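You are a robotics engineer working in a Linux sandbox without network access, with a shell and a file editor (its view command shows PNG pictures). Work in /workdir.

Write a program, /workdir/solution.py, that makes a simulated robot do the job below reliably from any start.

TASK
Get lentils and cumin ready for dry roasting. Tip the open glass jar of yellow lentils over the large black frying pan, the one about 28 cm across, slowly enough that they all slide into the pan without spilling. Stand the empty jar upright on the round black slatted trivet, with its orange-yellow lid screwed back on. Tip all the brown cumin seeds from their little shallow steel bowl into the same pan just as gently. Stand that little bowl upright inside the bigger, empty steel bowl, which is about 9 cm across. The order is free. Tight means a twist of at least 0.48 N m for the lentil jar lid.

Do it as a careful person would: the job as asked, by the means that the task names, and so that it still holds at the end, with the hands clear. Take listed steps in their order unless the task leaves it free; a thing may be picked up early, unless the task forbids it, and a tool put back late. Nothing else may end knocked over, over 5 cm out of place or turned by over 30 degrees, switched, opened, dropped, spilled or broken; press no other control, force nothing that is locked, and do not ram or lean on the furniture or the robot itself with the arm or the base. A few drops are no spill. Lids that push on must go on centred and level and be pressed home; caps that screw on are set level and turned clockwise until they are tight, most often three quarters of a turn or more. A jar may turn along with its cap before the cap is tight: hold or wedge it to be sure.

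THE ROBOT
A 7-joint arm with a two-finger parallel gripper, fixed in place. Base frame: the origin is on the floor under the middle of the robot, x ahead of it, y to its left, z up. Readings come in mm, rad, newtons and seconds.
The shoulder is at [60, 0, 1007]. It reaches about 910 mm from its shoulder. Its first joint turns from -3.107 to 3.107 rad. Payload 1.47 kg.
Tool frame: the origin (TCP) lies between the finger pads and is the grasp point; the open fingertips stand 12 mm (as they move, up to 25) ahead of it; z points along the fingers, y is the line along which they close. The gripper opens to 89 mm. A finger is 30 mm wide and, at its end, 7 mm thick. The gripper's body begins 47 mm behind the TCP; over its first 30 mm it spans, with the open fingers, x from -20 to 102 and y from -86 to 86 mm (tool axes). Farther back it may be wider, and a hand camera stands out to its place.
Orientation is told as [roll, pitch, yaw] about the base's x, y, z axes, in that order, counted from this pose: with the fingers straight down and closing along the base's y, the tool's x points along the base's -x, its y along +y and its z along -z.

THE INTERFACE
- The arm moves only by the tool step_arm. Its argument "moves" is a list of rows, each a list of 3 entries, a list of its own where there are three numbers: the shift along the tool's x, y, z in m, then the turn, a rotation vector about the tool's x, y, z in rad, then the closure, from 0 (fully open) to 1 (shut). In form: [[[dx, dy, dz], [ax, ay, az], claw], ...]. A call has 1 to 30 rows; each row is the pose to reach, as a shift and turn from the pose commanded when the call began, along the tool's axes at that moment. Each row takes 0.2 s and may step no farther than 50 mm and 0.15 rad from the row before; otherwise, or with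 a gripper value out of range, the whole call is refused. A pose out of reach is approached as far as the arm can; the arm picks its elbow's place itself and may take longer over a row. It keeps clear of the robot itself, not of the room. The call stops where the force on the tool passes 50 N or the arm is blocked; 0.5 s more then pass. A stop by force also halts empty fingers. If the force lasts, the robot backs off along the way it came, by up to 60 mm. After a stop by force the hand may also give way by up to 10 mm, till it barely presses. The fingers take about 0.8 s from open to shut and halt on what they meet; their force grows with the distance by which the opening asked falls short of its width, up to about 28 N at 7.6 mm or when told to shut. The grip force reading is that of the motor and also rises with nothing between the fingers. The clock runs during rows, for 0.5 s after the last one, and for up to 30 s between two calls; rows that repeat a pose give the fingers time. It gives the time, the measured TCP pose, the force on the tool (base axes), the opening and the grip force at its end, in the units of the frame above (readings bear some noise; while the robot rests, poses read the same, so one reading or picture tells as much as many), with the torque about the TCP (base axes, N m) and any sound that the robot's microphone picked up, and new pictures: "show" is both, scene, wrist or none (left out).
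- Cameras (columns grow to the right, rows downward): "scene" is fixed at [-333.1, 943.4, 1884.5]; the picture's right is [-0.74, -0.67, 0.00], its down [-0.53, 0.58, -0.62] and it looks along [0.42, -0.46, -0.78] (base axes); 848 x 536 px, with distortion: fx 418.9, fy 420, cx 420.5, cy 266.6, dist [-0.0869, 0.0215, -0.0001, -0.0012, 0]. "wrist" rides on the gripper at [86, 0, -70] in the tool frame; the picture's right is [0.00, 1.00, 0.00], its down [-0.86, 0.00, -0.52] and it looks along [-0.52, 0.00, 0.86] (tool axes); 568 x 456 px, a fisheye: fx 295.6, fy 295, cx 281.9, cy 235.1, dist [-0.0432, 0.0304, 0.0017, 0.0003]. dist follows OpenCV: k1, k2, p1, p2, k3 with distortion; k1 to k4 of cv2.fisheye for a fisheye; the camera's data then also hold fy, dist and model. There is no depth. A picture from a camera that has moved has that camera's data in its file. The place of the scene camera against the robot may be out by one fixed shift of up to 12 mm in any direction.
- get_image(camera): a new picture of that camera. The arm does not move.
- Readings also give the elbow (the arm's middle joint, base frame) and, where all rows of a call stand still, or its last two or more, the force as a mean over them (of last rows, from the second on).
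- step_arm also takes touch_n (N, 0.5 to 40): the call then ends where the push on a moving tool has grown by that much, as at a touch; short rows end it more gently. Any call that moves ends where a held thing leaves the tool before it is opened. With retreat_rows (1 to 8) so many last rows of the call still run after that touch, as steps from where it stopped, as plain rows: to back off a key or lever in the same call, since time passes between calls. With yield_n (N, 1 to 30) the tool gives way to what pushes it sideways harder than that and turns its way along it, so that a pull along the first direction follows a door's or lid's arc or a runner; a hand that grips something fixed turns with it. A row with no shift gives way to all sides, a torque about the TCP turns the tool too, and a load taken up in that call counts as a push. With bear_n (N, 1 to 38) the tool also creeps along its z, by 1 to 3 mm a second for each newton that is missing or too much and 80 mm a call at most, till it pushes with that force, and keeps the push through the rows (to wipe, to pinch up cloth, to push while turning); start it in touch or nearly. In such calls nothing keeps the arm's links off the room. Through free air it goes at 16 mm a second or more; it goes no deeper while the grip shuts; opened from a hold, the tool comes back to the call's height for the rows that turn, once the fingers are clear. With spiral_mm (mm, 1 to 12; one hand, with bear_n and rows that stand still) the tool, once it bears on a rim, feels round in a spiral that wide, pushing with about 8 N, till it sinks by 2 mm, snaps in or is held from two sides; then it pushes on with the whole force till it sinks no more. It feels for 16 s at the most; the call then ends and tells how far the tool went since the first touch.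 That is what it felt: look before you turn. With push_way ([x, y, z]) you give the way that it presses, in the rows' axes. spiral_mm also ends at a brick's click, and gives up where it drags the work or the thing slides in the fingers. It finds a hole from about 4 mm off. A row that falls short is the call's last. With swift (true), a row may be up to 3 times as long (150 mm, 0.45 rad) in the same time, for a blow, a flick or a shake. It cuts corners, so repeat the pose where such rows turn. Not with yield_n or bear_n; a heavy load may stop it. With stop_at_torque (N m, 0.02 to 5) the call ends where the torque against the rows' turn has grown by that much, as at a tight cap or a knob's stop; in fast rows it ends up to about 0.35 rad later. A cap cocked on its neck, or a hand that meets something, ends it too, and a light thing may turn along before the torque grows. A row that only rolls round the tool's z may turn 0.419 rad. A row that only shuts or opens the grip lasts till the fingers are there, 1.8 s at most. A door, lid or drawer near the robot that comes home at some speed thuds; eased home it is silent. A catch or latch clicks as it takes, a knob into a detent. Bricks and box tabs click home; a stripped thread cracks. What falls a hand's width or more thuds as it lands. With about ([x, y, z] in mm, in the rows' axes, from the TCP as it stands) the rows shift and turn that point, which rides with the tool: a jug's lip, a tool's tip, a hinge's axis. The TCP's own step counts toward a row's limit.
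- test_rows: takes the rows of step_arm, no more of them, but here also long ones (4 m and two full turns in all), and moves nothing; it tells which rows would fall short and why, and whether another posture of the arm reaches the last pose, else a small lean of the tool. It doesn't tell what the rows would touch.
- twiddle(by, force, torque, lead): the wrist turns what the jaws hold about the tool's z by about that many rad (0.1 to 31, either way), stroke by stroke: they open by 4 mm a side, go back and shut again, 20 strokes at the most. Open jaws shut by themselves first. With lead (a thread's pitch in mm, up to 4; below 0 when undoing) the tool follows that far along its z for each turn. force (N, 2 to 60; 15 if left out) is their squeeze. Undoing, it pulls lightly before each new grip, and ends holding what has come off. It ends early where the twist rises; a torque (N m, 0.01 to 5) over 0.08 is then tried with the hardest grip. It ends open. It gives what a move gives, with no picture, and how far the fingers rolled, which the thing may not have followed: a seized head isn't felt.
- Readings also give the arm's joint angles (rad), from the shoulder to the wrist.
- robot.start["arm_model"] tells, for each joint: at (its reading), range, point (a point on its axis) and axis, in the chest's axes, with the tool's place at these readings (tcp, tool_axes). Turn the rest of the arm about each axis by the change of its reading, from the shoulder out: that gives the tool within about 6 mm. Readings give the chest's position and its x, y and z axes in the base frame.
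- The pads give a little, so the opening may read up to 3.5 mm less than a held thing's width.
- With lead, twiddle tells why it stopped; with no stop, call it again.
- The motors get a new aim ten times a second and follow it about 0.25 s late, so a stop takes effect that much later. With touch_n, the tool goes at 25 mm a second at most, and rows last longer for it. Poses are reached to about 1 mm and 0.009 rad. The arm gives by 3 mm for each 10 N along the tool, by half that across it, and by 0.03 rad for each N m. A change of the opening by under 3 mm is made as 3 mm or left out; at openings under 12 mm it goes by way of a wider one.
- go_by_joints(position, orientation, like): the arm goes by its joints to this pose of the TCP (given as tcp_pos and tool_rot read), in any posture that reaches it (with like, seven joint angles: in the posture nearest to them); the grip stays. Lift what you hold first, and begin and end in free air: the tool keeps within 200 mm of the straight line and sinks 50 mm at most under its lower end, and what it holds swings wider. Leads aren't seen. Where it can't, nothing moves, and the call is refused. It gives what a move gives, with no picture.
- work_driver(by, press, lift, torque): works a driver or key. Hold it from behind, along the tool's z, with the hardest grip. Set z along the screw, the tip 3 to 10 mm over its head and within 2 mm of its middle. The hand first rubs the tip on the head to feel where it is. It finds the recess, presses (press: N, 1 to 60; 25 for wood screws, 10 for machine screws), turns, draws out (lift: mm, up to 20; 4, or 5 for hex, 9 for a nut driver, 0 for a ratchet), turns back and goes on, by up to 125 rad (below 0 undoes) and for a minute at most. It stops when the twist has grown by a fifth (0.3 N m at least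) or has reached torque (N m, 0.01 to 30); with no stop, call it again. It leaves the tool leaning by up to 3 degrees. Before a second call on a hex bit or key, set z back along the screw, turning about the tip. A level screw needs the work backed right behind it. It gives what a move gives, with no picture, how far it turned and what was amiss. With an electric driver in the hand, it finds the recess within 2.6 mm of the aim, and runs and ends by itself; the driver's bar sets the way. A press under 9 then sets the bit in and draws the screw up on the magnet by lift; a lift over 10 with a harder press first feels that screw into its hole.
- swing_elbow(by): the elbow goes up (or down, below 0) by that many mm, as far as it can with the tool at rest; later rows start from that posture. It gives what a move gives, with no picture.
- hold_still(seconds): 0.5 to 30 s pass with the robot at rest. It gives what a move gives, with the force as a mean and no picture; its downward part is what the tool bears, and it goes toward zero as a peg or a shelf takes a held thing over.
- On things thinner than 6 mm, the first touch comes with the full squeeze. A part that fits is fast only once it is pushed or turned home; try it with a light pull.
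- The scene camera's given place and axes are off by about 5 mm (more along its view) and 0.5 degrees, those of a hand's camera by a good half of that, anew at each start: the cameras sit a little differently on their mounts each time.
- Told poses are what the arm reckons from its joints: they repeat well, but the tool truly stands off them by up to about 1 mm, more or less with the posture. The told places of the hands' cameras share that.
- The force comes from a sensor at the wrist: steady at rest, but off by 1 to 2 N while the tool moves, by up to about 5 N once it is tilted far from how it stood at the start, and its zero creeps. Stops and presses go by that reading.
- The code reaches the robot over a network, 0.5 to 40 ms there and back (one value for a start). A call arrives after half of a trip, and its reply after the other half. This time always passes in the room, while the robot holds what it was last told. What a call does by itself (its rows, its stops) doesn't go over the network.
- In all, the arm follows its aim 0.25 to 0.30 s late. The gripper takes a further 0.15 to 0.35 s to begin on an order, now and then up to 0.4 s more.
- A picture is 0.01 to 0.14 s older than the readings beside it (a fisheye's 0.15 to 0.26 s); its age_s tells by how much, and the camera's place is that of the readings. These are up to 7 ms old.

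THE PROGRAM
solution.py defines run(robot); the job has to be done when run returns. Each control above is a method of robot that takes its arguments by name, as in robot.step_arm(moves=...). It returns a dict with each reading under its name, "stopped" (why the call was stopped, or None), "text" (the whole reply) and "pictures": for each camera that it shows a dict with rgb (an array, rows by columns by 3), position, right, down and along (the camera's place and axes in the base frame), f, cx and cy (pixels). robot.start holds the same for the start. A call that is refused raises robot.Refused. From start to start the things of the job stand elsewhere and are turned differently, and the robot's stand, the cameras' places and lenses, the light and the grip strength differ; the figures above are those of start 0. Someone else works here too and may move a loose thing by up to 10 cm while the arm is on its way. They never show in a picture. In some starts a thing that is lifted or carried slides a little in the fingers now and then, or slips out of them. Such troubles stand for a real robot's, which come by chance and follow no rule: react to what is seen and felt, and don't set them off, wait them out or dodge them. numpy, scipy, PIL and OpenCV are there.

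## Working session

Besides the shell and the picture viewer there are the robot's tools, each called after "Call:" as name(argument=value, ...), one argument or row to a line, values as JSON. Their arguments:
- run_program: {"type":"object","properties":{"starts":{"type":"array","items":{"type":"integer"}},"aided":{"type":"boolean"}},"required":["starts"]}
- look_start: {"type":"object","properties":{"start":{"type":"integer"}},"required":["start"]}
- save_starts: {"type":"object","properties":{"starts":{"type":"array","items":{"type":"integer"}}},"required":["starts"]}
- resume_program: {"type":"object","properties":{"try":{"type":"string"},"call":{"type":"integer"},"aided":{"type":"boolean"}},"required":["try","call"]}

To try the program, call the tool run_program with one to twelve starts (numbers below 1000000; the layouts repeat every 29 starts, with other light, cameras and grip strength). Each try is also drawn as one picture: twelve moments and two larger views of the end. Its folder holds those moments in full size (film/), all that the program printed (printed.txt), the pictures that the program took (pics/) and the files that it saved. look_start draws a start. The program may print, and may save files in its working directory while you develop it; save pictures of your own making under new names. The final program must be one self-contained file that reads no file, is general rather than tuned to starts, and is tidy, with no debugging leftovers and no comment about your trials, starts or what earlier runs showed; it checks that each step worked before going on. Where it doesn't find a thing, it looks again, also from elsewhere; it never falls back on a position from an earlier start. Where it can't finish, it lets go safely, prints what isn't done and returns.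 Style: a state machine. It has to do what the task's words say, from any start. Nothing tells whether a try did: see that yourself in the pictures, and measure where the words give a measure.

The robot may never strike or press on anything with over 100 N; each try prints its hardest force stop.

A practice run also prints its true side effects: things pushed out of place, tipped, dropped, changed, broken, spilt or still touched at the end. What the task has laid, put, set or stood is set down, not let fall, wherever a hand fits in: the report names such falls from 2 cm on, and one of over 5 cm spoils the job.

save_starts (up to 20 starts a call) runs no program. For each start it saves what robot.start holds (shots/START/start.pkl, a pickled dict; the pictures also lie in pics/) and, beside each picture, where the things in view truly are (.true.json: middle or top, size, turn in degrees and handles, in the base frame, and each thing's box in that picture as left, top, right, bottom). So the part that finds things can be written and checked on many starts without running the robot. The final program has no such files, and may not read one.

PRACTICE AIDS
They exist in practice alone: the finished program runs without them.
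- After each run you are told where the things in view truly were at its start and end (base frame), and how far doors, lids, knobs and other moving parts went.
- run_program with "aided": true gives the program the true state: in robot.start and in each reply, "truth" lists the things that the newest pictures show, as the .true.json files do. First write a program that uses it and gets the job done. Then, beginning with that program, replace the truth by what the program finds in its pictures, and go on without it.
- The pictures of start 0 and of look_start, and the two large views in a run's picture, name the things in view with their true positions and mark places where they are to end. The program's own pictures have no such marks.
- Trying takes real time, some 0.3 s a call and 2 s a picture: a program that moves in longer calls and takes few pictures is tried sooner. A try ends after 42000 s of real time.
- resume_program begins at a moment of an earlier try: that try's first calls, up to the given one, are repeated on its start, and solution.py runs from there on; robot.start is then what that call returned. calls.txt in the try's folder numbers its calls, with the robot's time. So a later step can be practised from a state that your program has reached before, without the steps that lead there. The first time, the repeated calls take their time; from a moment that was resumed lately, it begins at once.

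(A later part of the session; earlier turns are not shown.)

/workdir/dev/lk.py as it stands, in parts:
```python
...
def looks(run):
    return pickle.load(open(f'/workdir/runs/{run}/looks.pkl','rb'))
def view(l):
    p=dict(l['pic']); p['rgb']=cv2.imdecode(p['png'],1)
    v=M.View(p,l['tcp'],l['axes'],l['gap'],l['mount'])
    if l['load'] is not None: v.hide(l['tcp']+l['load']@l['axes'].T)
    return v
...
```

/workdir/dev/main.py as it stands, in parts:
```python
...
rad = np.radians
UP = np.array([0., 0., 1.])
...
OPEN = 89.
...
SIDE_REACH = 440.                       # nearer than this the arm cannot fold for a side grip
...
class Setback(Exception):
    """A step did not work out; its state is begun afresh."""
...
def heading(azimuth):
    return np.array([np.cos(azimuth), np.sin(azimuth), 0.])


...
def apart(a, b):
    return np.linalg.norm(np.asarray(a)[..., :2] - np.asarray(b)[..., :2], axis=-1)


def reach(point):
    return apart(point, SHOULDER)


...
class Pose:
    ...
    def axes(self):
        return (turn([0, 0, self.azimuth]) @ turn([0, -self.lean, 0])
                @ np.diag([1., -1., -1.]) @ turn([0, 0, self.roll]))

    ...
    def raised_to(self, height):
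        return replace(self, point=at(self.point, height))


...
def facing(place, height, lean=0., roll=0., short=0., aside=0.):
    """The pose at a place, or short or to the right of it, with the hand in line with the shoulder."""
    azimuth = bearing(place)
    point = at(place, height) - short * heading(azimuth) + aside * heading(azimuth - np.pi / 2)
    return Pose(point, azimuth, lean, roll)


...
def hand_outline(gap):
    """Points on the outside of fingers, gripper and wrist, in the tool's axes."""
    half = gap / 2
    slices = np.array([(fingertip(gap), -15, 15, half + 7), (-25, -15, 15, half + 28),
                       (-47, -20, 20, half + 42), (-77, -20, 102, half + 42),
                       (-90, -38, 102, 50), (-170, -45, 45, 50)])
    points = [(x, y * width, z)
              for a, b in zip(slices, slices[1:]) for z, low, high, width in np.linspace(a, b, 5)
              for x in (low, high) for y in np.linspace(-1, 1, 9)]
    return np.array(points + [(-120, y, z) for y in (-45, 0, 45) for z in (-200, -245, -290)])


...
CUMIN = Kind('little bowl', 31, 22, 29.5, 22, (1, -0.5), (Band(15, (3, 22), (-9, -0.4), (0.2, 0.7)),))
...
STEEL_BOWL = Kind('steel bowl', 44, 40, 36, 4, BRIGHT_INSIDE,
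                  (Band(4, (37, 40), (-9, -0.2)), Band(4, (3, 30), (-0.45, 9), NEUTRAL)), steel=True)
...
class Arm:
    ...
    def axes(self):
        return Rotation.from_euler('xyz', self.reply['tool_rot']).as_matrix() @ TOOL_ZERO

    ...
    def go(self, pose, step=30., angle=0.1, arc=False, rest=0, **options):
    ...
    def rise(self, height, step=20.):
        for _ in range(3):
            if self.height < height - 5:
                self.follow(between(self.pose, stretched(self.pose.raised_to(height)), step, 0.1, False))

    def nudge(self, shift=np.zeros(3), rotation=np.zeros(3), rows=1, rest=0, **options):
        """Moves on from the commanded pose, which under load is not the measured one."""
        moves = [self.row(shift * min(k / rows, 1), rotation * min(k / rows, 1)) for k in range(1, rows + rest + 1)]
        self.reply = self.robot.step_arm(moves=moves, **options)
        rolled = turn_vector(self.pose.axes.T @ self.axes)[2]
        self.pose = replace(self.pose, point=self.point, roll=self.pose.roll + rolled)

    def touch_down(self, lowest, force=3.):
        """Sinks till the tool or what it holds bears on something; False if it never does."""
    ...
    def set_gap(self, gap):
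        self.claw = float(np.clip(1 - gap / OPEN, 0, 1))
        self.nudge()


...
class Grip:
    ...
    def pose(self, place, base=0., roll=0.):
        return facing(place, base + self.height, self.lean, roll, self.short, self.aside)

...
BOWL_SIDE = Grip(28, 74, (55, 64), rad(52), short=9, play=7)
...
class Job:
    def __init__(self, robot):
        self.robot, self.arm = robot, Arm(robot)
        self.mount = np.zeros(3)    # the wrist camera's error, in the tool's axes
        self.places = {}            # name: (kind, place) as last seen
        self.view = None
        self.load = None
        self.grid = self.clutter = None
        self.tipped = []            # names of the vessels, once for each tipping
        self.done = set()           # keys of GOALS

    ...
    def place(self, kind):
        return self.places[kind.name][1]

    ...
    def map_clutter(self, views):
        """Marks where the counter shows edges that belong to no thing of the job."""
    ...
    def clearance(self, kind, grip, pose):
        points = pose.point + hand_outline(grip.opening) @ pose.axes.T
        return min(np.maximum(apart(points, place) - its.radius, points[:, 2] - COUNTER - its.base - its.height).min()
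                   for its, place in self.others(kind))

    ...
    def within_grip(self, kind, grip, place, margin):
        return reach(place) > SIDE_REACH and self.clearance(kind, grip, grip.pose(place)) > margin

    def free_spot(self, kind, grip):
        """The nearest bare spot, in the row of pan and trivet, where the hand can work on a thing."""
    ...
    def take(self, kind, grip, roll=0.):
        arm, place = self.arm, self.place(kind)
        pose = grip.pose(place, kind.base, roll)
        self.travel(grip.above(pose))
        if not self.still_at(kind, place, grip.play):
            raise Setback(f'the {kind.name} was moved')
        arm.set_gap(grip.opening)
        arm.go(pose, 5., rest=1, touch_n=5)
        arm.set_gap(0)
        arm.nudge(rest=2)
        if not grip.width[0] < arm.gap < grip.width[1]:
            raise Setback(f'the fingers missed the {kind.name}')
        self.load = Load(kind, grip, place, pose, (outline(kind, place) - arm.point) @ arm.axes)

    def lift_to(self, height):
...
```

Call:
run_program(
  starts=[210,211,212,213,214,215,216,217,218,219,220,221],
)

```text
start 210: the program ran to its end; ended at 454 s after 240 calls; force stops 0; side effects: none; picture: runs/057_start210/film.png
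truly, at the start (base frame, mm): lentil jar middle [423.0, -92.0, 976.0], turned 60.0 degrees; frying pan middle [500.0, 538.0, 958.0], turned 90.0 degrees; trivet middle [488.0, -381.0, 924.0], turned -138.0 degrees; cumin bowl middle [593.0, 90.0, 926.0], turned 97.0 degrees; steel serving bowl middle [495.0, 200.0, 935.0], turned -16.0 degrees
truly, at the end (base frame, mm): lentil jar middle [487.0, -382.0, 994.0], turned -23.0 degrees; frying pan middle [500.0, 538.0, 958.0], turned 90.0 degrees; trivet middle [488.0, -381.0, 924.0], turned -138.0 degrees; cumin bowl middle [493.0, 201.0, 930.0], turned 110.0 degrees; steel serving bowl middle [495.0, 199.0, 935.0], turned -16.0 degrees; lentil jar lid middle [487.0, -382.0, 1052.0], turned -93.0 degrees; salt cup middle [737.0, -212.0, 937.0], turned -90.0 degrees; garam masala cup middle [718.0, -151.0, 937.0], turned -90.0 degrees
truly, parts that move: front right knob turns from 0 (shut) to 180 (open) degrees: 0 at the start, 0 to 0 on the way, 0 at the end; front right coil turns from 0 (shut) to 100 (open) degrees: -0 at the start, -0 to -0 on the way, -0 at the end; back right knob turns from 0 (shut) to 180 (open) degrees: 0 at the start, 0 to 0 on the way, 0 at the end; back left knob turns from 0 (shut) to 180 (open) degrees: 0 at the start, 0 to 0 on the way, 0 at the end
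The lid took 0.62 N m.
The job is done.

start 211: the program ran to its end; ended at 510 s after 279 calls; force stops 1, the hardest at 50 N; side effects: none; picture: runs/057_start211/film.png
truly, at the start (base frame, mm): lentil jar middle [367.0, 288.0, 976.0], turned 76.0 degrees; frying pan middle [-27.0, 734.0, 958.0], turned 135.0 degrees; trivet middle [545.0, 162.0, 924.0], turned -102.0 degrees; cumin bowl middle [244.0, 553.0, 926.0], turned 123.0 degrees; steel serving bowl middle [186.0, 422.0, 935.0], turned 25.0 degrees; lentil jar lid middle [297.0, 368.0, 922.0], turned -45.0 degrees
truly, at the end (base frame, mm): lentil jar middle [544.0, 163.0, 994.0], turned 9.0 degrees; frying pan middle [-27.0, 734.0, 958.0], turned 135.0 degrees; trivet middle [545.0, 162.0, 924.0], turned -102.0 degrees; cumin bowl middle [185.0, 422.0, 930.0], turned 115.0 degrees; steel serving bowl middle [187.0, 423.0, 935.0], turned 25.0 degrees; lentil jar lid middle [544.0, 163.0, 1052.0], turned -154.0 degrees; garam masala cup middle [614.0, 401.0, 937.0], turned -45.0 degrees; salt cup middle [671.0, 371.0, 937.0], turned -45.0 degrees; spare spice cup middle [668.0, 435.0, 937.0], turned -45.0 degrees; ground coriander cup middle [611.0, 465.0, 937.0], turned -45.0 degrees; round spice box middle [668.0, 435.0, 943.0], turned -45.0 degrees; turmeric cup middle [725.0, 405.0, 937.0], turned -45.0 degrees
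truly, parts that move: top right drawer unit pan drawer slides from 0 (shut) to 475 (open) mm: 0 at the start, 0 to 0 on the way, 0 at the end; front right knob turns from 0 (shut) to 180 (open) degrees: 0 at the start, 0 to 0 on the way, 0 at the end; front right coil turns from 0 (shut) to 100 (open) degrees: -0 at the start, -0 to -0 on the way, -0 at the end; back right knob turns from 0 (shut) to 180 (open) degrees: 0 at the start, 0 to 0 on the way, 0 at the end; back left knob turns from 0 (shut) to 180 (open) degrees: 0 at the start, 0 to 0 on the way, 0 at the end
empty_jar: the arm did not get there: stopped in row 4: the held thing left the tool; the commanded pose is now the measured one
The lid took 0.62 N m.
empty_bowl: the arm did not get there: stopped in row 13: the force on the tool changed by as much as was asked; the commanded pose now lies on the row's line, as far along as the tool got
empty_bowl: the arm did not get there: stopped in row 14: the force on the tool changed by as much as was asked; the commanded pose now lies on the row's line, as far along as the tool got
The job is done.

start 212: the program ran to its end; ended at 460 s after 239 calls; force stops 0; side effects: none; picture: runs/057_start212/film.png
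truly, at the start (base frame, mm): lentil jar middle [484.0, 343.0, 976.0], turned -59.0 degrees; frying pan middle [9.0, 769.0, 958.0], turned 135.0 degrees; trivet middle [596.0, 190.0, 924.0], turned -174.0 degrees; cumin bowl middle [263.0, 615.0, 926.0], turned 145.0 degrees; steel serving bowl middle [192.0, 531.0, 935.0], turned 116.0 degrees; lentil jar lid middle [332.0, 403.0, 922.0], turned -45.0 degrees
truly, at the end (base frame, mm): lentil jar middle [597.0, 190.0, 994.0], turned -135.0 degrees; frying pan middle [9.0, 769.0, 958.0], turned 135.0 degrees; trivet middle [596.0, 190.0, 924.0], turned -174.0 degrees; cumin bowl middle [189.0, 529.0, 930.0], turned 146.0 degrees; steel serving bowl middle [191.0, 531.0, 935.0], turned 116.0 degrees; lentil jar lid middle [597.0, 190.0, 1052.0], turned -32.0 degrees; garam masala cup middle [649.0, 436.0, 937.0], turned -45.0 degrees; salt cup middle [706.0, 406.0, 937.0], turned -45.0 degrees; spare spice cup middle [704.0, 470.0, 937.0], turned -45.0 degrees; round spice box middle [704.0, 470.0, 943.0], turned -45.0 degrees; ground coriander cup middle [647.0, 500.0, 937.0], turned -45.0 degrees; turmeric cup middle [760.0, 440.0, 937.0], turned -45.0 degrees
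truly, parts that move: top right drawer unit pan drawer slides from 0 (shut) to 475 (open) mm: 0 at the start, 0 to 0 on the way, 0 at the end; front right knob turns from 0 (shut) to 180 (open) degrees: 0 at the start, 0 to 0 on the way, 0 at the end; front right coil turns from 0 (shut) to 100 (open) degrees: -0 at the start, -0 to -0 on the way, -0 at the end; back right knob turns from 0 (shut) to 180 (open) degrees: 0 at the start, 0 to 0 on the way, 0 at the end; back left knob turns from 0 (shut) to 180 (open) degrees: 0 at the start, 0 to 0 on the way, 0 at the end
The lid took 0.62 N m.
The job is done.

start 213: the program ran to its end; ended at 488 s after 262 calls; force stops 0; side effects: none; picture: runs/057_start213/film.png
truly, at the start (base frame, mm): lentil jar middle [346.0, 250.0, 976.0], turned -20.0 degrees; frying pan middle [-27.0, 734.0, 958.0], turned 135.0 degrees; trivet middle [641.0, 99.0, 924.0], turned -118.0 degrees; cumin bowl middle [430.0, 383.0, 926.0], turned -159.0 degrees; steel serving bowl middle [225.0, 549.0, 935.0], turned 130.0 degrees; lentil jar lid middle [297.0, 368.0, 922.0], turned -45.0 degrees
truly, at the end (base frame, mm): lentil jar middle [641.0, 100.0, 994.0], turned -115.0 degrees; frying pan middle [-27.0, 734.0, 958.0], turned 135.0 degrees; trivet middle [641.0, 99.0, 924.0], turned -118.0 degrees; cumin bowl middle [220.0, 550.0, 930.0], turned -120.0 degrees; steel serving bowl middle [224.0, 549.0, 935.0], turned 130.0 degrees; lentil jar lid middle [641.0, 100.0, 1052.0], turned -48.0 degrees; salt cup middle [671.0, 371.0, 937.0], turned -45.0 degrees; garam masala cup middle [614.0, 401.0, 937.0], turned -45.0 degrees; turmeric cup middle [725.0, 405.0, 937.0], turned -45.0 degrees
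truly, parts that move: top right drawer unit pan drawer slides from 0 (shut) to 475 (open) mm: 0 at the start, 0 to 0 on the way, 0 at the end; front right knob turns from 0 (shut) to 180 (open) degrees: 0 at the start, 0 to 0 on the way, 0 at the end; front right coil turns from 0 (shut) to 100 (open) degrees: -0 at the start, -0 to -0 on the way, -0 at the end; back right knob turns from 0 (shut) to 180 (open) degrees: 0 at the start, 0 to 0 on the way, 0 at the end; back left knob turns from 0 (shut) to 180 (open) degrees: 0 at the start, 0 to 0 on the way, 0 at the end
The lid took 0.62 N m.
stand_jar: the arm did not get there: stopped in row 5: the held thing left the tool; the commanded pose is now the measured one
The job is done.

start 214: the program ran to its end; ended at 452 s after 235 calls; force stops 0; side effects: none; picture: runs/057_start214/film.png
truly, at the start (base frame, mm): lentil jar middle [482.0, -19.0, 976.0], turned -101.0 degrees; frying pan middle [450.0, 588.0, 958.0], turned 90.0 degrees; trivet middle [483.0, -272.0, 924.0], turned 45.0 degrees; cumin bowl middle [562.0, 163.0, 926.0], turned -87.0 degrees; steel serving bowl middle [422.0, 209.0, 935.0], turned 167.0 degrees; lentil jar lid middle [420.0, 100.0, 922.0], turned -90.0 degrees
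truly, at the end (base frame, mm): lentil jar middle [483.0, -273.0, 994.0], turned 169.0 degrees; frying pan middle [450.0, 588.0, 958.0], turned 90.0 degrees; trivet middle [483.0, -272.0, 924.0], turned 45.0 degrees; cumin bowl middle [420.0, 211.0, 930.0], turned -76.0 degrees; steel serving bowl middle [422.0, 209.0, 935.0], turned 167.0 degrees; lentil jar lid middle [483.0, -273.0, 1052.0], turned 176.0 degrees; salt cup middle [686.0, -162.0, 937.0], turned -90.0 degrees; garam masala cup middle [668.0, -101.0, 937.0], turned -90.0 degrees; turmeric cup middle [749.0, -176.0, 937.0], turned -90.0 degrees; spare spice cup middle [730.0, -115.0, 937.0], turned -90.0 degrees; round spice box middle [730.0, -115.0, 943.0], turned -90.0 degrees; ground coriander cup middle [711.0, -54.0, 937.0], turned -90.0 degrees
truly, parts that move: top right drawer unit pan drawer slides from 0 (shut) to 475 (open) mm: 0 at the start, 0 to 0 on the way, 0 at the end; front right knob turns from 0 (shut) to 180 (open) degrees: 0 at the start, 0 to 0 on the way, 0 at the end; front right coil turns from 0 (shut) to 100 (open) degrees: -0 at the start, -0 to -0 on the way, -0 at the end; back right knob turns from 0 (shut) to 180 (open) degrees: 0 at the start, 0 to 0 on the way, 0 at the end; back left knob turns from 0 (shut) to 180 (open) degrees: 0 at the start, 0 to 0 on the way, 0 at the end
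The lid took 0.62 N m.
The job is done.

start 215: the program ran to its end; ended at 472 s after 255 calls; force stops 0; side effects: none; picture: runs/057_start215/film.png
truly, at the start (base frame, mm): lentil jar middle [465.0, 415.0, 976.0], turned -46.0 degrees; frying pan middle [-27.0, 805.0, 958.0], turned 135.0 degrees; trivet middle [561.0, 246.0, 924.0], turned 172.0 degrees; cumin bowl middle [282.0, 552.0, 926.0], turned 139.0 degrees; steel serving bowl middle [190.0, 491.0, 935.0], turned 12.0 degrees; lentil jar lid middle [297.0, 438.0, 922.0], turned -45.0 degrees; garam masala cup middle [614.0, 471.0, 937.0], turned -45.0 degrees; salt cup middle [671.0, 442.0, 937.0], turned -45.0 degrees
truly, at the end (base frame, mm): lentil jar middle [561.0, 246.0, 994.0], turned -129.0 degrees; frying pan middle [-27.0, 805.0, 958.0], turned 135.0 degrees; trivet middle [561.0, 246.0, 924.0], turned 172.0 degrees; cumin bowl middle [188.0, 491.0, 930.0], turned 150.0 degrees; steel serving bowl middle [190.0, 491.0, 935.0], turned 12.0 degrees; lentil jar lid middle [561.0, 246.0, 1052.0], turned -86.0 degrees; garam masala cup middle [614.0, 471.0, 937.0], turned -45.0 degrees; salt cup middle [671.0, 442.0, 937.0], turned -45.0 degrees; spare spice cup middle [668.0, 506.0, 937.0], turned -45.0 degrees; round spice box middle [668.0, 506.0, 943.0], turned -45.0 degrees; ground coriander cup middle [612.0, 535.0, 937.0], turned -45.0 degrees; turmeric cup middle [725.0, 476.0, 937.0], turned -45.0 degrees
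truly, parts that move: front right knob turns from 0 (shut) to 180 (open) degrees: 0 at the start, 0 to 0 on the way, 0 at the end; front right coil turns from 0 (shut) to 100 (open) degrees: -0 at the start, -0 to -0 on the way, -0 at the end; back right knob turns from 0 (shut) to 180 (open) degrees: 0 at the start, 0 to 0 on the way, 0 at the end; back left knob turns from 0 (shut) to 180 (open) degrees: 0 at the start, 0 to 0 on the way, 0 at the end
The lid took 0.62 N m.
nest_bowl: the fingers missed the little bowl
The job is done.

start 216: the program ran to its end; ended at 463 s after 262 calls; force stops 0; side effects: none; picture: runs/057_start216/film.png
truly, at the start (base frame, mm): lentil jar middle [448.0, 296.0, 976.0], turned -33.0 degrees; frying pan middle [-27.0, 734.0, 958.0], turned 135.0 degrees; trivet middle [566.0, 133.0, 924.0], turned 66.0 degrees; cumin bowl middle [246.0, 540.0, 926.0], turned -99.0 degrees; steel serving bowl middle [179.0, 449.0, 935.0], turned -130.0 degrees; lentil jar lid middle [297.0, 368.0, 922.0], turned -45.0 degrees
truly, at the end (base frame, mm): lentil jar middle [567.0, 134.0, 994.0], turned -110.0 degrees; frying pan middle [-27.0, 734.0, 958.0], turned 135.0 degrees; trivet middle [566.0, 133.0, 924.0], turned 66.0 degrees; cumin bowl middle [246.0, 540.0, 926.0], turned -99.0 degrees; steel serving bowl middle [178.0, 450.0, 935.0], turned -130.0 degrees; dried chilli middle [324.0, 632.0, 922.0], turned -31.0 degrees; chilli plate middle [336.0, 668.0, 923.0], turned -45.0 degrees; dried chilli middle [367.0, 662.0, 922.0], turned 73.0 degrees; dried chilli middle [314.0, 699.0, 922.0], turned 35.0 degrees; dried chilli middle [335.0, 681.0, 923.0], turned -149.0 degrees; quarter teaspoon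 middle [446.0, 558.0, 916.0], turned -113.0 degrees; measuring teaspoon middle [489.0, 529.0, 917.0], turned -107.0 degrees; hing pot middle [473.0, 721.0, 943.0], turned -37.0 degrees; hing pot lid middle [519.0, 693.0, 921.0], turned -45.0 degrees
truly, parts that move: top right drawer unit pan drawer slides from 0 (shut) to 475 (open) mm: 0 at the start, 0 to 0 on the way, 0 at the end; front right knob turns from 0 (shut) to 180 (open) degrees: 0 at the start, 0 to 0 on the way, 0 at the end; front right coil turns from 0 (shut) to 100 (open) degrees: -0 at the start, -0 to -0 on the way, -0 at the end; back right knob turns from 0 (shut) to 180 (open) degrees: 0 at the start, 0 to 0 on the way, 0 at the end
The lid took 0.62 N m.
empty_bowl: the arm did not get there: stopped in row 14: the force on the tool changed by as much as was asked; the commanded pose now lies on the row's line, as far along as the tool got
empty_bowl: the arm did not get there: stopped in row 13: the force on the tool changed by as much as was asked; the commanded pose now lies on the row's line, as far along as the tool got
empty_bowl: the arm did not get there: stopped in row 13: the force on the tool changed by as much as was asked; the commanded pose now lies on the row's line, as far along as the tool got
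empty_bowl: the arm did not get there: stopped in row 14: the force on the tool changed by as much as was asked; the commanded pose now lies on the row's line, as far along as the tool got
empty_bowl: the arm did not get there: stopped in row 14: the force on the tool changed by as much as was asked; the commanded pose now lies on the row's line, as far along as the tool got
empty_bowl: the arm did not get there: stopped in row 14: the force on the tool changed by as much as was asked; the commanded pose now lies on the row's line, as far along as the tool got
empty_bowl: the arm did not get there: stopped in row 13: the force on the tool changed by as much as was asked; the commanded pose now lies on the row's line, as far along as the tool got
empty_bowl: the arm did not get there: stopped in row 13: the force on the tool changed by as much as was asked; the commanded pose now lies on the row's line, as far along as the tool got
Not done: the cumin in the pan; the little bowl in the steel bowl.

start 217: the program ran to its end; ended at 432 s after 221 calls; force stops 0; side effects: none; picture: runs/057_start217/film.png
truly, at the start (base frame, mm): lentil jar middle [555.0, 366.0, 976.0], turned -9.0 degrees; frying pan middle [44.0, 734.0, 958.0], turned 135.0 degrees; trivet middle [721.0, 36.0, 924.0], turned -111.0 degrees; cumin bowl middle [449.0, 465.0, 926.0], turned 0.0 degrees; steel serving bowl middle [239.0, 447.0, 935.0], turned -39.0 degrees; lentil jar lid middle [368.0, 368.0, 922.0], turned -45.0 degrees
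truly, at the end (base frame, mm): lentil jar middle [721.0, 35.0, 994.0], turned -95.0 degrees; frying pan middle [44.0, 734.0, 958.0], turned 135.0 degrees; trivet middle [721.0, 36.0, 924.0], turned -111.0 degrees; cumin bowl middle [237.0, 447.0, 930.0], turned 21.0 degrees; steel serving bowl middle [239.0, 447.0, 935.0], turned -39.0 degrees; lentil jar lid middle [721.0, 35.0, 1052.0], turned -74.0 degrees; salt cup middle [741.0, 371.0, 937.0], turned -45.0 degrees
truly, parts that move: top right drawer unit pan drawer slides from 0 (shut) to 475 (open) mm: 0 at the start, 0 to 0 on the way, 0 at the end; front right knob turns from 0 (shut) to 180 (open) degrees: 0 at the start, 0 to 0 on the way, 0 at the end; front right coil turns from 0 (shut) to 100 (open) degrees: -0 at the start, -0 to -0 on the way, -0 at the end; back right knob turns from 0 (shut) to 180 (open) degrees: 0 at the start, 0 to 0 on the way, 0 at the end; back left knob turns from 0 (shut) to 180 (open) degrees: 0 at the start, 0 to 0 on the way, 0 at the end
The lid took 0.62 N m.
The job is done.

start 218: the program ran to its end; ended at 448 s after 241 calls; force stops 0; side effects: none; picture: runs/057_start218/film.png
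truly, at the start (base frame, mm): lentil jar middle [496.0, 330.0, 976.0], turned 69.0 degrees; frying pan middle [9.0, 769.0, 958.0], turned 135.0 degrees; trivet middle [629.0, 190.0, 924.0], turned -30.0 degrees; cumin bowl middle [191.0, 471.0, 926.0], turned -83.0 degrees; steel serving bowl middle [253.0, 577.0, 935.0], turned 24.0 degrees
truly, at the end (base frame, mm): lentil jar middle [628.0, 188.0, 994.0], turned -16.0 degrees; frying pan middle [9.0, 769.0, 958.0], turned 135.0 degrees; trivet middle [629.0, 190.0, 924.0], turned -30.0 degrees; cumin bowl middle [250.0, 576.0, 930.0], turned -94.0 degrees; steel serving bowl middle [254.0, 577.0, 935.0], turned 25.0 degrees; lentil jar lid middle [628.0, 188.0, 1052.0], turned -45.0 degrees; salt cup middle [706.0, 406.0, 937.0], turned -45.0 degrees; garam masala cup middle [649.0, 436.0, 937.0], turned -45.0 degrees; spare spice cup middle [704.0, 470.0, 937.0], turned -45.0 degrees; turmeric cup middle [760.0, 440.0, 937.0], turned -45.0 degrees; round spice box middle [704.0, 470.0, 943.0], turned -45.0 degrees; ground coriander cup middle [647.0, 500.0, 937.0], turned -45.0 degrees
truly, parts that move: front right knob turns from 0 (shut) to 180 (open) degrees: 0 at the start, 0 to 0 on the way, 0 at the end; front right coil turns from 0 (shut) to 100 (open) degrees: -0 at the start, -0 to -0 on the way, -0 at the end; back right knob turns from 0 (shut) to 180 (open) degrees: 0 at the start, 0 to 0 on the way, 0 at the end; back left knob turns from 0 (shut) to 180 (open) degrees: 0 at the start, 0 to 0 on the way, 0 at the end
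empty_jar: the arm did not get there: stopped in row 10: the held thing left the tool; the commanded pose is now the measured one
The lid took 0.59 N m.
The job is done.

start 219: the program ran to its end; ended at 469 s after 267 calls; force stops 0; side effects: none; picture: runs/057_start219/film.png
truly, at the start (base frame, mm): lentil jar middle [444.0, 468.0, 976.0], turned -126.0 degrees; frying pan middle [44.0, 734.0, 958.0], turned 135.0 degrees; trivet middle [692.0, 68.0, 924.0], turned 159.0 degrees; cumin bowl middle [336.0, 540.0, 926.0], turned 38.0 degrees; steel serving bowl middle [265.0, 415.0, 935.0], turned -46.0 degrees; lentil jar lid middle [368.0, 368.0, 922.0], turned -45.0 degrees
truly, at the end (base frame, mm): lentil jar middle [691.0, 68.0, 994.0], turned 142.0 degrees; frying pan middle [44.0, 734.0, 958.0], turned 135.0 degrees; trivet middle [692.0, 68.0, 924.0], turned 159.0 degrees; cumin bowl middle [336.0, 540.0, 926.0], turned 38.0 degrees; steel serving bowl middle [265.0, 416.0, 935.0], turned -47.0 degrees; dried chilli middle [394.0, 632.0, 922.0], turned -31.0 degrees; chilli plate middle [406.0, 668.0, 923.0], turned -45.0 degrees; dried chilli middle [437.0, 662.0, 922.0], turned 73.0 degrees; dried chilli middle [384.0, 699.0, 922.0], turned 35.0 degrees; dried chilli middle [406.0, 681.0, 923.0], turned -149.0 degrees; quarter teaspoon middle [517.0, 558.0, 916.0], turned -113.0 degrees; measuring teaspoon middle [559.0, 529.0, 917.0], turned -107.0 degrees; hing pot middle [544.0, 721.0, 943.0], turned -37.0 degrees; hing pot lid middle [589.0, 693.0, 921.0], turned -45.0 degrees
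truly, parts that move: top right drawer unit pan drawer slides from 0 (shut) to 475 (open) mm: 0 at the start, 0 to 0 on the way, 0 at the end; front right knob turns from 0 (shut) to 180 (open) degrees: 0 at the start, 0 to 0 on the way, 0 at the end; front right coil turns from 0 (shut) to 100 (open) degrees: -0 at the start, -0 to -0 on the way, -0 at the end; back right knob turns from 0 (shut) to 180 (open) degrees: 0 at the start, 0 to 0 on the way, 0 at the end
The lid took 0.62 N m.
empty_bowl: the arm did not get there: stopped in row 14: the force on the tool changed by as much as was asked; the commanded pose now lies on the row's line, as far along as the tool got
empty_bowl: the arm did not get there: stopped in row 14: the force on the tool changed by as much as was asked; the commanded pose now lies on the row's line, as far along as the tool got
empty_bowl: the arm did not get there: stopped in row 14: the force on the tool changed by as much as was asked; the commanded pose now lies on the row's line, as far along as the tool got
empty_bowl: the arm did not get there: stopped in row 14: the force on the tool changed by as much as was asked; the commanded pose now lies on the row's line, as far along as the tool got
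empty_bowl: the arm did not get there: stopped in row 14: the force on the tool changed by as much as was asked; the commanded pose now lies on the row's line, as far along as the tool got
empty_bowl: the arm did not get there: stopped in row 14: the force on the tool changed by as much as was asked; the commanded pose now lies on the row's line, as far along as the tool got
empty_bowl: the arm did not get there: stopped in row 14: the force on the tool changed by as much as was asked; the commanded pose now lies on the row's line, as far along as the tool got
empty_bowl: the arm did not get there: stopped in row 14: the force on the tool changed by as much as was asked; the commanded pose now lies on the row's line, as far along as the tool got
Not done: the cumin in the pan; the little bowl in the steel bowl.

start 220: the program ran to its end; ended at 486 s after 266 calls; force stops 0; side effects: none; picture: runs/057_start220/film.png
truly, at the start (base frame, mm): lentil jar middle [450.0, 353.0, 976.0], turned 68.0 degrees; frying pan middle [-27.0, 734.0, 958.0], turned 135.0 degrees; trivet middle [642.0, 119.0, 924.0], turned 1.0 degrees; cumin bowl middle [306.0, 500.0, 926.0], turned 55.0 degrees; steel serving bowl middle [149.0, 459.0, 935.0], turned -22.0 degrees; lentil jar lid middle [297.0, 368.0, 922.0], turned -45.0 degrees; dried chilli middle [324.0, 632.0, 922.0], turned -31.0 degrees; chilli plate middle [336.0, 668.0, 923.0], turned -45.0 degrees; dried chilli middle [314.0, 699.0, 922.0], turned 35.0 degrees; dried chilli middle [367.0, 662.0, 922.0], turned 73.0 degrees; dried chilli middle [335.0, 681.0, 923.0], turned -149.0 degrees
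truly, at the end (base frame, mm): lentil jar middle [642.0, 118.0, 994.0], turned -29.0 degrees; frying pan middle [-27.0, 734.0, 958.0], turned 135.0 degrees; trivet middle [642.0, 119.0, 924.0], turned 1.0 degrees; cumin bowl middle [149.0, 457.0, 930.0], turned 63.0 degrees; steel serving bowl middle [152.0, 459.0, 935.0], turned -22.0 degrees; lentil jar lid middle [642.0, 118.0, 1052.0], turned -104.0 degrees; salt cup middle [671.0, 371.0, 937.0], turned -45.0 degrees; garam masala cup middle [614.0, 401.0, 937.0], turned -45.0 degrees; turmeric cup middle [725.0, 405.0, 937.0], turned -45.0 degrees; spare spice cup middle [668.0, 435.0, 937.0], turned -45.0 degrees; round spice box middle [668.0, 435.0, 943.0], turned -45.0 degrees
truly, parts that move: top right drawer unit pan drawer slides from 0 (shut) to 475 (open) mm: 0 at the start, 0 to 0 on the way, 0 at the end; front right knob turns from 0 (shut) to 180 (open) degrees: 0 at the start, 0 to 0 on the way, 0 at the end; front right coil turns from 0 (shut) to 100 (open) degrees: -0 at the start, -0 to -0 on the way, -0 at the end; back right knob turns from 0 (shut) to 180 (open) degrees: 0 at the start, 0 to 0 on the way, 0 at the end; back left knob turns from 0 (shut) to 180 (open) degrees: 0 at the start, 0 to 0 on the way, 0 at the end
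The lid took 0.62 N m.
nest_bowl: the fingers missed the little bowl
nest_bowl: the arm did not get there: stopped in row 6: the held thing left the tool; the commanded pose is now the measured one
The job is done.

start 221: the program ran to its end; ended at 427 s after 226 calls; force stops 0; side effects: none; picture: runs/057_start221/film.png
truly, at the start (base frame, mm): lentil jar middle [448.0, 289.0, 976.0], turned -167.0 degrees; frying pan middle [-27.0, 663.0, 958.0], turned 135.0 degrees; trivet middle [614.0, 69.0, 924.0], turned 127.0 degrees; cumin bowl middle [292.0, 455.0, 926.0], turned -113.0 degrees; steel serving bowl middle [161.0, 366.0, 935.0], turned -170.0 degrees; lentil jar lid middle [297.0, 297.0, 922.0], turned -45.0 degrees; dried chilli middle [324.0, 561.0, 922.0], turned -31.0 degrees
truly, at the end (base frame, mm): lentil jar middle [615.0, 68.0, 994.0], turned 108.0 degrees; frying pan middle [-27.0, 663.0, 958.0], turned 135.0 degrees; trivet middle [614.0, 69.0, 924.0], turned 127.0 degrees; lentil jar lid middle [615.0, 68.0, 1052.0], turned -71.0 degrees; salt cup middle [671.0, 300.0, 937.0], turned -45.0 degrees; garam masala cup middle [614.0, 330.0, 937.0], turned -45.0 degrees; turmeric cup middle [725.0, 334.0, 937.0], turned -45.0 degrees; spare spice cup middle [668.0, 364.0, 937.0], turned -45.0 degrees; round spice box middle [668.0, 364.0, 943.0], turned -45.0 degrees; ground coriander cup middle [612.0, 394.0, 937.0], turned -45.0 degrees
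truly, parts that move: top right drawer unit pan drawer slides from 0 (shut) to 475 (open) mm: 0 at the start, 0 to 0 on the way, 0 at the end; front right knob turns from 0 (shut) to 180 (open) degrees: 0 at the start, 0 to 0 on the way, 0 at the end; front right coil turns from 0 (shut) to 100 (open) degrees: -0 at the start, -0 to -0 on the way, -0 at the end; back right knob turns from 0 (shut) to 180 (open) degrees: 0 at the start, 0 to 0 on the way, 0 at the end; back left knob turns from 0 (shut) to 180 (open) degrees: 0 at the start, 0 to 0 on the way, 0 at the end
The lid took 0.62 N m.
The job is done.
```

```bash
cd /workdir && ls runs/057_start219/ runs/057_start219/film; sed -n 170,190p runs/057_start219/calls.txt | cut -c1-200; python - <<'E'
import sys; sys.path.insert(0,'dev')
from main import *
for b,s in [((244,553),(186,422)),((246,540),(179,449)),((336,540),(265,415)),((263,615),(191,531))]:
    j=Job.__new__(Job); j.places={'s':(STEEL_BOWL,np.array(s,float))}
    print(j.clearance(CUMIN,BOWL_SIDE,BOWL_SIDE.pose(np.array(b,float))))
E
```

```text
runs/057_start219/:
calls.txt
film
film.png
pics
printed.txt
solution.py

runs/057_start219/film:
00_0s.png
01_28s.png
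02_50s.png
03_76s.png
04_105s.png
05_135s.png
06_166s.png
07_209s.png
08_262s.png
09_325s.png
10_383s.png
11_469s.png
170 323.8 s go_by_joints
171 325.2 s step_arm
172 325.2 s get_image
173 326.4 s step_arm
174 328.1 s go_by_joints
175 329.4 s step_arm
176 331.4 s step_arm
177 331.4 s get_image
178 332.5 s step_arm
179 335.9 s step_arm
180 337.1 s step_arm
181 340.6 s step_arm
182 341.7 s step_arm
183 342.9 s step_arm
184 344.6 s go_by_joints
185 345.9 s step_arm
186 345.9 s get_image
187 347.1 s step_arm
188 348.9 s go_by_joints
189 350.2 s step_arm
190 352.1 s step_arm
13.465124142253785
5.793335333113987
13.465124142253785
1.1758742681714693
```

View /workdir/runs/057_start219/film.png

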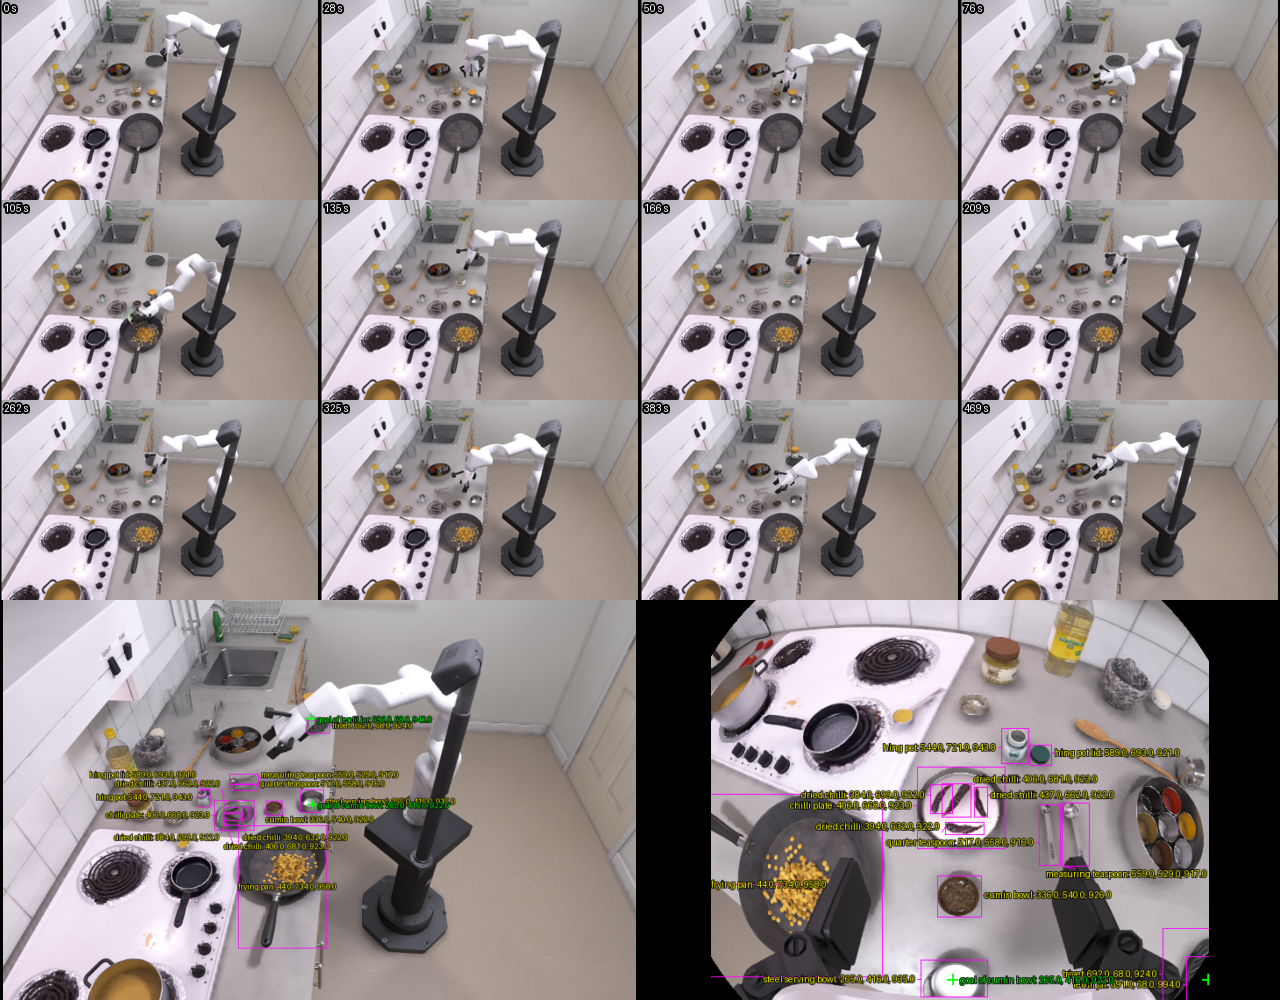

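```bash
cd /workdir && cp dev/main.py /tmp/m.py && cat >> /tmp/m.py <<'E'

def run(robot):
    job=Job(robot); arm=job.arm
    arm.claw=1-74/89
    bowl=np.array([336.,540.]); pose=BOWL_SIDE.pose(bowl)
    arm.pose=replace(pose,point=arm.point)
    print('start',arm.point,arm.gap)
    def probe(pose):
        arm.go(pose.raised_to(60),10.,rest=3)
        F0,T0=arm.force,arm.torque
        arm.touch_down(22,4.)
        arm.nudge(-UP,rest=3)
        F,T=arm.force-F0,arm.torque-T0
        r=np.cross(F,T)/(F@F)*1000
        u=heading(pose.azimuth); v=heading(pose.azimuth+np.pi/2)
        print('h %.1f'%arm.height,'F',F.round(1),'T',T.round(2),'lever radial %.0f lateral %.0f up %.0f'%(r@u,r@v,r[2]),'tool',(arm.axes.T@r).round(0),'Ftool',(arm.axes.T@F).round(1))
        arm.go(pose.raised_to(60),10.,rest=1)
    probe(pose)
    robot.get_image(camera='scene')
    arm.go(pose.raised_to(90),10.)
    arm.set_gap(OPEN)
    for sh in (20,30,40,50,60,70):
        p=facing(bowl,28,rad(52),short=sh)
        print('short',sh); probe(p)
    arm.rise(200)
E
cp /tmp/m.py solution.py
```

```text
(no output)
```

Call:
resume_program(
  try="057_start219",
  call=178,
)

```text
start 219: the program ran to its end; ended at 410 s after 43 calls; force stops 0; side effects: none; picture: runs/058_start219/film.png
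truly, at the start (base frame, mm): lentil jar middle [444.0, 468.0, 976.0], turned -126.0 degrees; frying pan middle [44.0, 734.0, 958.0], turned 135.0 degrees; trivet middle [692.0, 68.0, 924.0], turned 159.0 degrees; cumin bowl middle [336.0, 540.0, 926.0], turned 38.0 degrees; steel serving bowl middle [265.0, 415.0, 935.0], turned -46.0 degrees; lentil jar lid middle [368.0, 368.0, 922.0], turned -45.0 degrees
truly, at the end (base frame, mm): lentil jar middle [691.0, 68.0, 994.0], turned 142.0 degrees; frying pan middle [44.0, 734.0, 958.0], turned 135.0 degrees; trivet middle [692.0, 68.0, 924.0], turned 159.0 degrees; cumin bowl middle [336.0, 540.0, 926.0], turned 38.0 degrees; steel serving bowl middle [266.0, 414.0, 935.0], turned -46.0 degrees; dried chilli middle [394.0, 632.0, 922.0], turned -31.0 degrees; chilli plate middle [406.0, 668.0, 923.0], turned -45.0 degrees; dried chilli middle [437.0, 662.0, 922.0], turned 73.0 degrees; quarter teaspoon middle [517.0, 558.0, 916.0], turned -113.0 degrees; dried chilli middle [384.0, 699.0, 922.0], turned 35.0 degrees; dried chilli middle [406.0, 681.0, 923.0], turned -149.0 degrees; measuring teaspoon middle [559.0, 529.0, 917.0], turned -107.0 degrees; hing pot middle [544.0, 721.0, 943.0], turned -37.0 degrees; hing pot lid middle [589.0, 693.0, 921.0], turned -45.0 degrees; ground coriander cup middle [682.0, 465.0, 937.0], turned -45.0 degrees; garam masala cup middle [685.0, 401.0, 937.0], turned -45.0 degrees
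truly, parts that move: top right drawer unit pan drawer slides from 0 (shut) to 475 (open) mm: 0 at the start, 0 to 0 on the way, 0 at the end; front right knob turns from 0 (shut) to 180 (open) degrees: 0 at the start, 0 to 0 on the way, 0 at the end; front right coil turns from 0 (shut) to 100 (open) degrees: -0 at the start, -0 to -0 on the way, -0 at the end; back right knob turns from 0 (shut) to 180 (open) degrees: 0 at the start, 0 to 0 on the way, 0 at the end
start [ 332.1  532.1 1004. ] 73.9
h 31.9 F [0.1 1.1 3.4] T [-0.32  0.12 -0.04] lever radial -91 lateral -7 up 28 tool [-35.   8. -89.] Ftool [ 3.3 -0.4 -1.3]
short 20
h 21.2 F [-0.2 -0.   0.5] T [-0.06  0.   -0.03] lever radial -105 lateral -59 up -10 tool [-72.  59. -76.] Ftool [ 0.3 -0.2 -0.4]
short 30
h 22.0 F [-0.   0.1 -0. ] T [-0.01 -0.01  0.  ] lever radial 11 lateral 33 up 195 tool [ 160.  -33. -112.] Ftool [ 0. -0.  0.]
short 40
h 21.1 F [0.1 0.2 0.4] T [-0.07  0.06  0.01] lever radial -180 lateral 32 up 103 tool [ -29.  -33. -205.] Ftool [ 0.4 -0.  -0.1]
short 50
h 24.7 F [0.7 0.8 4. ] T [-0.19  0.17  0.  ] lever radial -58 lateral 15 up 16 tool [-23. -15. -55.] Ftool [ 3.8  0.3 -1.6]
short 60
h 25.3 F [0.6 0.1 3.9] T [-0.14  0.1   0.01] lever radial -43 lateral 6 up 5 tool [-22.  -6. -37.] Ftool [ 3.3  0.5 -2.1]
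short 70
h 25.4 F [-0.4 -0.2  4.5] T [-0.2   0.11  0.  ] lever radial -51 lateral 2 up -5 tool [-35.  -2. -37.] Ftool [ 3.3 -0.2 -3.1]
```

```bash
cd /workdir && python - <<'E'
p='dev/main.py'; s=open(p).read()
def rep(a,b,n=1):
    global s
    assert s.count(a)==n,(a,s.count(a)); s=s.replace(a,b)
rep("(-90, -38, 102, 50), (-170, -45, 45, 50)])","(-78, -53, 102, 50), (-170, -53, 45, 50)])")
rep("""        self.tipped = []            # names""","""        self.cramped = []           # places where the hand met something on its way in
        self.tipped = []            # names""")
rep("""        return reach(place) > SIDE_REACH and self.clearance(kind, grip, grip.pose(place)) > margin
""","""        return (reach(place) > SIDE_REACH and all(apart(place, spot) > 35 for spot in self.cramped)
                and self.clearance(kind, grip, grip.pose(place)) > margin)
""")
rep("""        arm.go(pose, 5., rest=1, touch_n=5)
        arm.set_gap(0)
""","""        try:
            arm.go(pose, 5., rest=1, touch_n=5)
        except Setback as setback:
            self.cramped.append(place)
            raise Setback(f'the way to the {kind.name} is not free') from setback
        arm.set_gap(0)
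""")
open(p,'w').write(s)
E
cp dev/main.py solution.py
cat > dev/spots.py <<'E'
# offline: which things need a shift, and where they would go, for the hook runs
import sys,glob; sys.path.insert(0,'/workdir/dev')
from lk import *
K={'jar':M.JAR,'lid':M.LID,'trivet':M.TRIVET,'little bowl':M.CUMIN,'frying pan':M.PAN,'steel bowl':M.STEEL_BOWL}
seen=set()
for pre in sys.argv[1:]:
  for d in sorted(glob.glob(f'/workdir/runs/{pre}_start*/looks.pkl')):
    run=d.split('/')[-2]; lay=int(run.split('start')[1])%29
    if lay in seen: continue
    L=looks(run)
    first=[l for l in L if l['tag'].startswith('empty_jar')]; bowl=[l for l in L if l['tag'].startswith('empty_bowl')]
    if not first or not bowl or 'lid' in bowl[0]['places']: continue
    seen.add(lay)
    j=M.Job.__new__(M.Job); j.cramped=[]; j.places={n:(K[n],p) for n,p in first[0]['places'].items()}
    j.map_clutter([view(l) for l in L if l['tag'].startswith('survey') and 'calibrate/look' not in l['tag']])
    out=f'{lay:2d} {run:14s}'
    for kind,grip,m,l in ((M.JAR,M.JAR_SIDE,6,first[0]),(M.CUMIN,M.BOWL_SIDE,5,bowl[0])):
        j.places={n:(M.JAR_ON_TRIVET if n=='jar' and kind is M.CUMIN else K[n],p) for n,p in l['places'].items()}
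        p=j.place(kind)
        try: s=j.free_spot(kind,grip); i=np.unravel_index(np.argmin(M.apart(j.grid,s)),j.clutter.shape); t=f'spot {M.apart(s,p):4.0f} away clutter {M.ndimage.uniform_filter(j.clutter,int(kind.radius/2)+2)[i]:.3f}'
        except M.Setback: t='NO SPOT'
        out+=f' | {kind.name} clr {j.clearance(kind,grip,grip.pose(p)):5.1f} {"     " if j.within_grip(kind,grip,p,m) else "shift"} {t}'
    print(out,flush=True)
print(sorted(set(range(29))-seen))
E
python dev/spots.py 056 055 053 052 | sort -n
```

```text
 0 053_start58    | jar clr  48.9       spot   18 away clutter 0.004 | little bowl clr   8.4       spot   29 away clutter 0.003
[]
 1 056_start204   | jar clr  64.6 shift spot  136 away clutter 0.000 | little bowl clr 113.3       spot   86 away clutter 0.000
 2 055_start60    | jar clr  76.4       spot   37 away clutter 0.001 | little bowl clr  25.7       spot   16 away clutter -0.000
 3 056_start206   | jar clr  34.7       spot   34 away clutter 0.002 | little bowl clr   0.0 shift spot   67 away clutter 0.004
 4 056_start120   | jar clr  46.7 shift spot   43 away clutter 0.003 | little bowl clr  20.7       spot   14 away clutter 0.004
 5 055_start63    | jar clr  34.7       spot   19 away clutter 0.002 | little bowl clr  33.8       spot   12 away clutter 0.001
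 6 056_start64    | jar clr  57.0 shift spot   88 away clutter 0.007 | little bowl clr  34.5       spot   47 away clutter -0.000
 7 055_start65    | jar clr  55.2 shift spot  114 away clutter 0.002 | little bowl clr   5.8       spot   34 away clutter 0.000
 8 053_start66    | jar clr  43.0 shift spot  121 away clutter 0.000 | little bowl clr  -4.1 shift spot  110 away clutter -0.000
 9 056_start125   | jar clr  42.9       spot   12 away clutter 0.002 | little bowl clr  -5.7 shift spot  127 away clutter -0.000
10 053_start68    | jar clr  44.5 shift spot  131 away clutter 0.002 | little bowl clr 141.3       spot   12 away clutter 0.002
11 053_start69    | jar clr  38.7 shift spot   58 away clutter 0.008 | little bowl clr  -2.6 shift spot   61 away clutter 0.002
12 052_start99    | jar clr  43.2       spot   18 away clutter 0.000 | little bowl clr  -5.7 shift spot   86 away clutter 0.000
13 052_start100   | jar clr  48.3       spot    8 away clutter 0.001 | little bowl clr  -5.7 shift spot   94 away clutter 0.000
14 053_start72    | jar clr  41.8       spot   37 away clutter 0.001 | little bowl clr  53.6       spot   27 away clutter 0.001
15 053_start73    | jar clr  45.7       spot   24 away clutter 0.002 | little bowl clr  60.7       spot   88 away clutter 0.000
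16 053_start74    | jar clr  23.4       spot   87 away clutter 0.001 | little bowl clr  -2.6 shift spot  133 away clutter 0.000
17 055_start75    | jar clr  34.7       spot   17 away clutter 0.001 | little bowl clr  12.9       spot    1 away clutter 0.008
18 055_start76    | jar clr  34.7       spot   12 away clutter 0.001 | little bowl clr   0.9 shift spot   49 away clutter 0.000
19 056_start77    | jar clr  43.0 shift spot  124 away clutter 0.000 | little bowl clr  50.3       spot   15 away clutter -0.000
20 056_start107   | jar clr  34.7       spot   15 away clutter 0.002 | little bowl clr   0.6 shift spot   54 away clutter 0.000
21 052_start108   | jar clr  34.7       spot   76 away clutter -0.000 | little bowl clr   0.6 shift spot   43 away clutter 0.000
22 056_start80    | jar clr  48.7       spot    3 away clutter 0.002 | little bowl clr   3.1 shift spot   26 away clutter 0.005
23 055_start81    | jar clr  43.0 shift spot  106 away clutter 0.002 | little bowl clr  75.7       spot   16 away clutter -0.000
24 055_start82    | jar clr  34.7       spot   23 away clutter 0.000 | little bowl clr  18.4       spot   10 away clutter 0.000
25 052_start112   | jar clr  45.7       spot   10 away clutter 0.000 | little bowl clr  -5.7 shift spot   90 away clutter 0.001
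26 056_start84    | jar clr  34.7       spot   14 away clutter 0.000 | little bowl clr  61.7       spot   11 away clutter 0.000
27 055_start85    | jar clr  34.7       spot   16 away clutter 0.003 | little bowl clr   0.8 shift spot   59 away clutter 0.000
28 056_start202   | jar clr  43.0 shift spot  113 away clutter 0.001 | little bowl clr  -5.7 shift spot  104 away clutter 0.000
```

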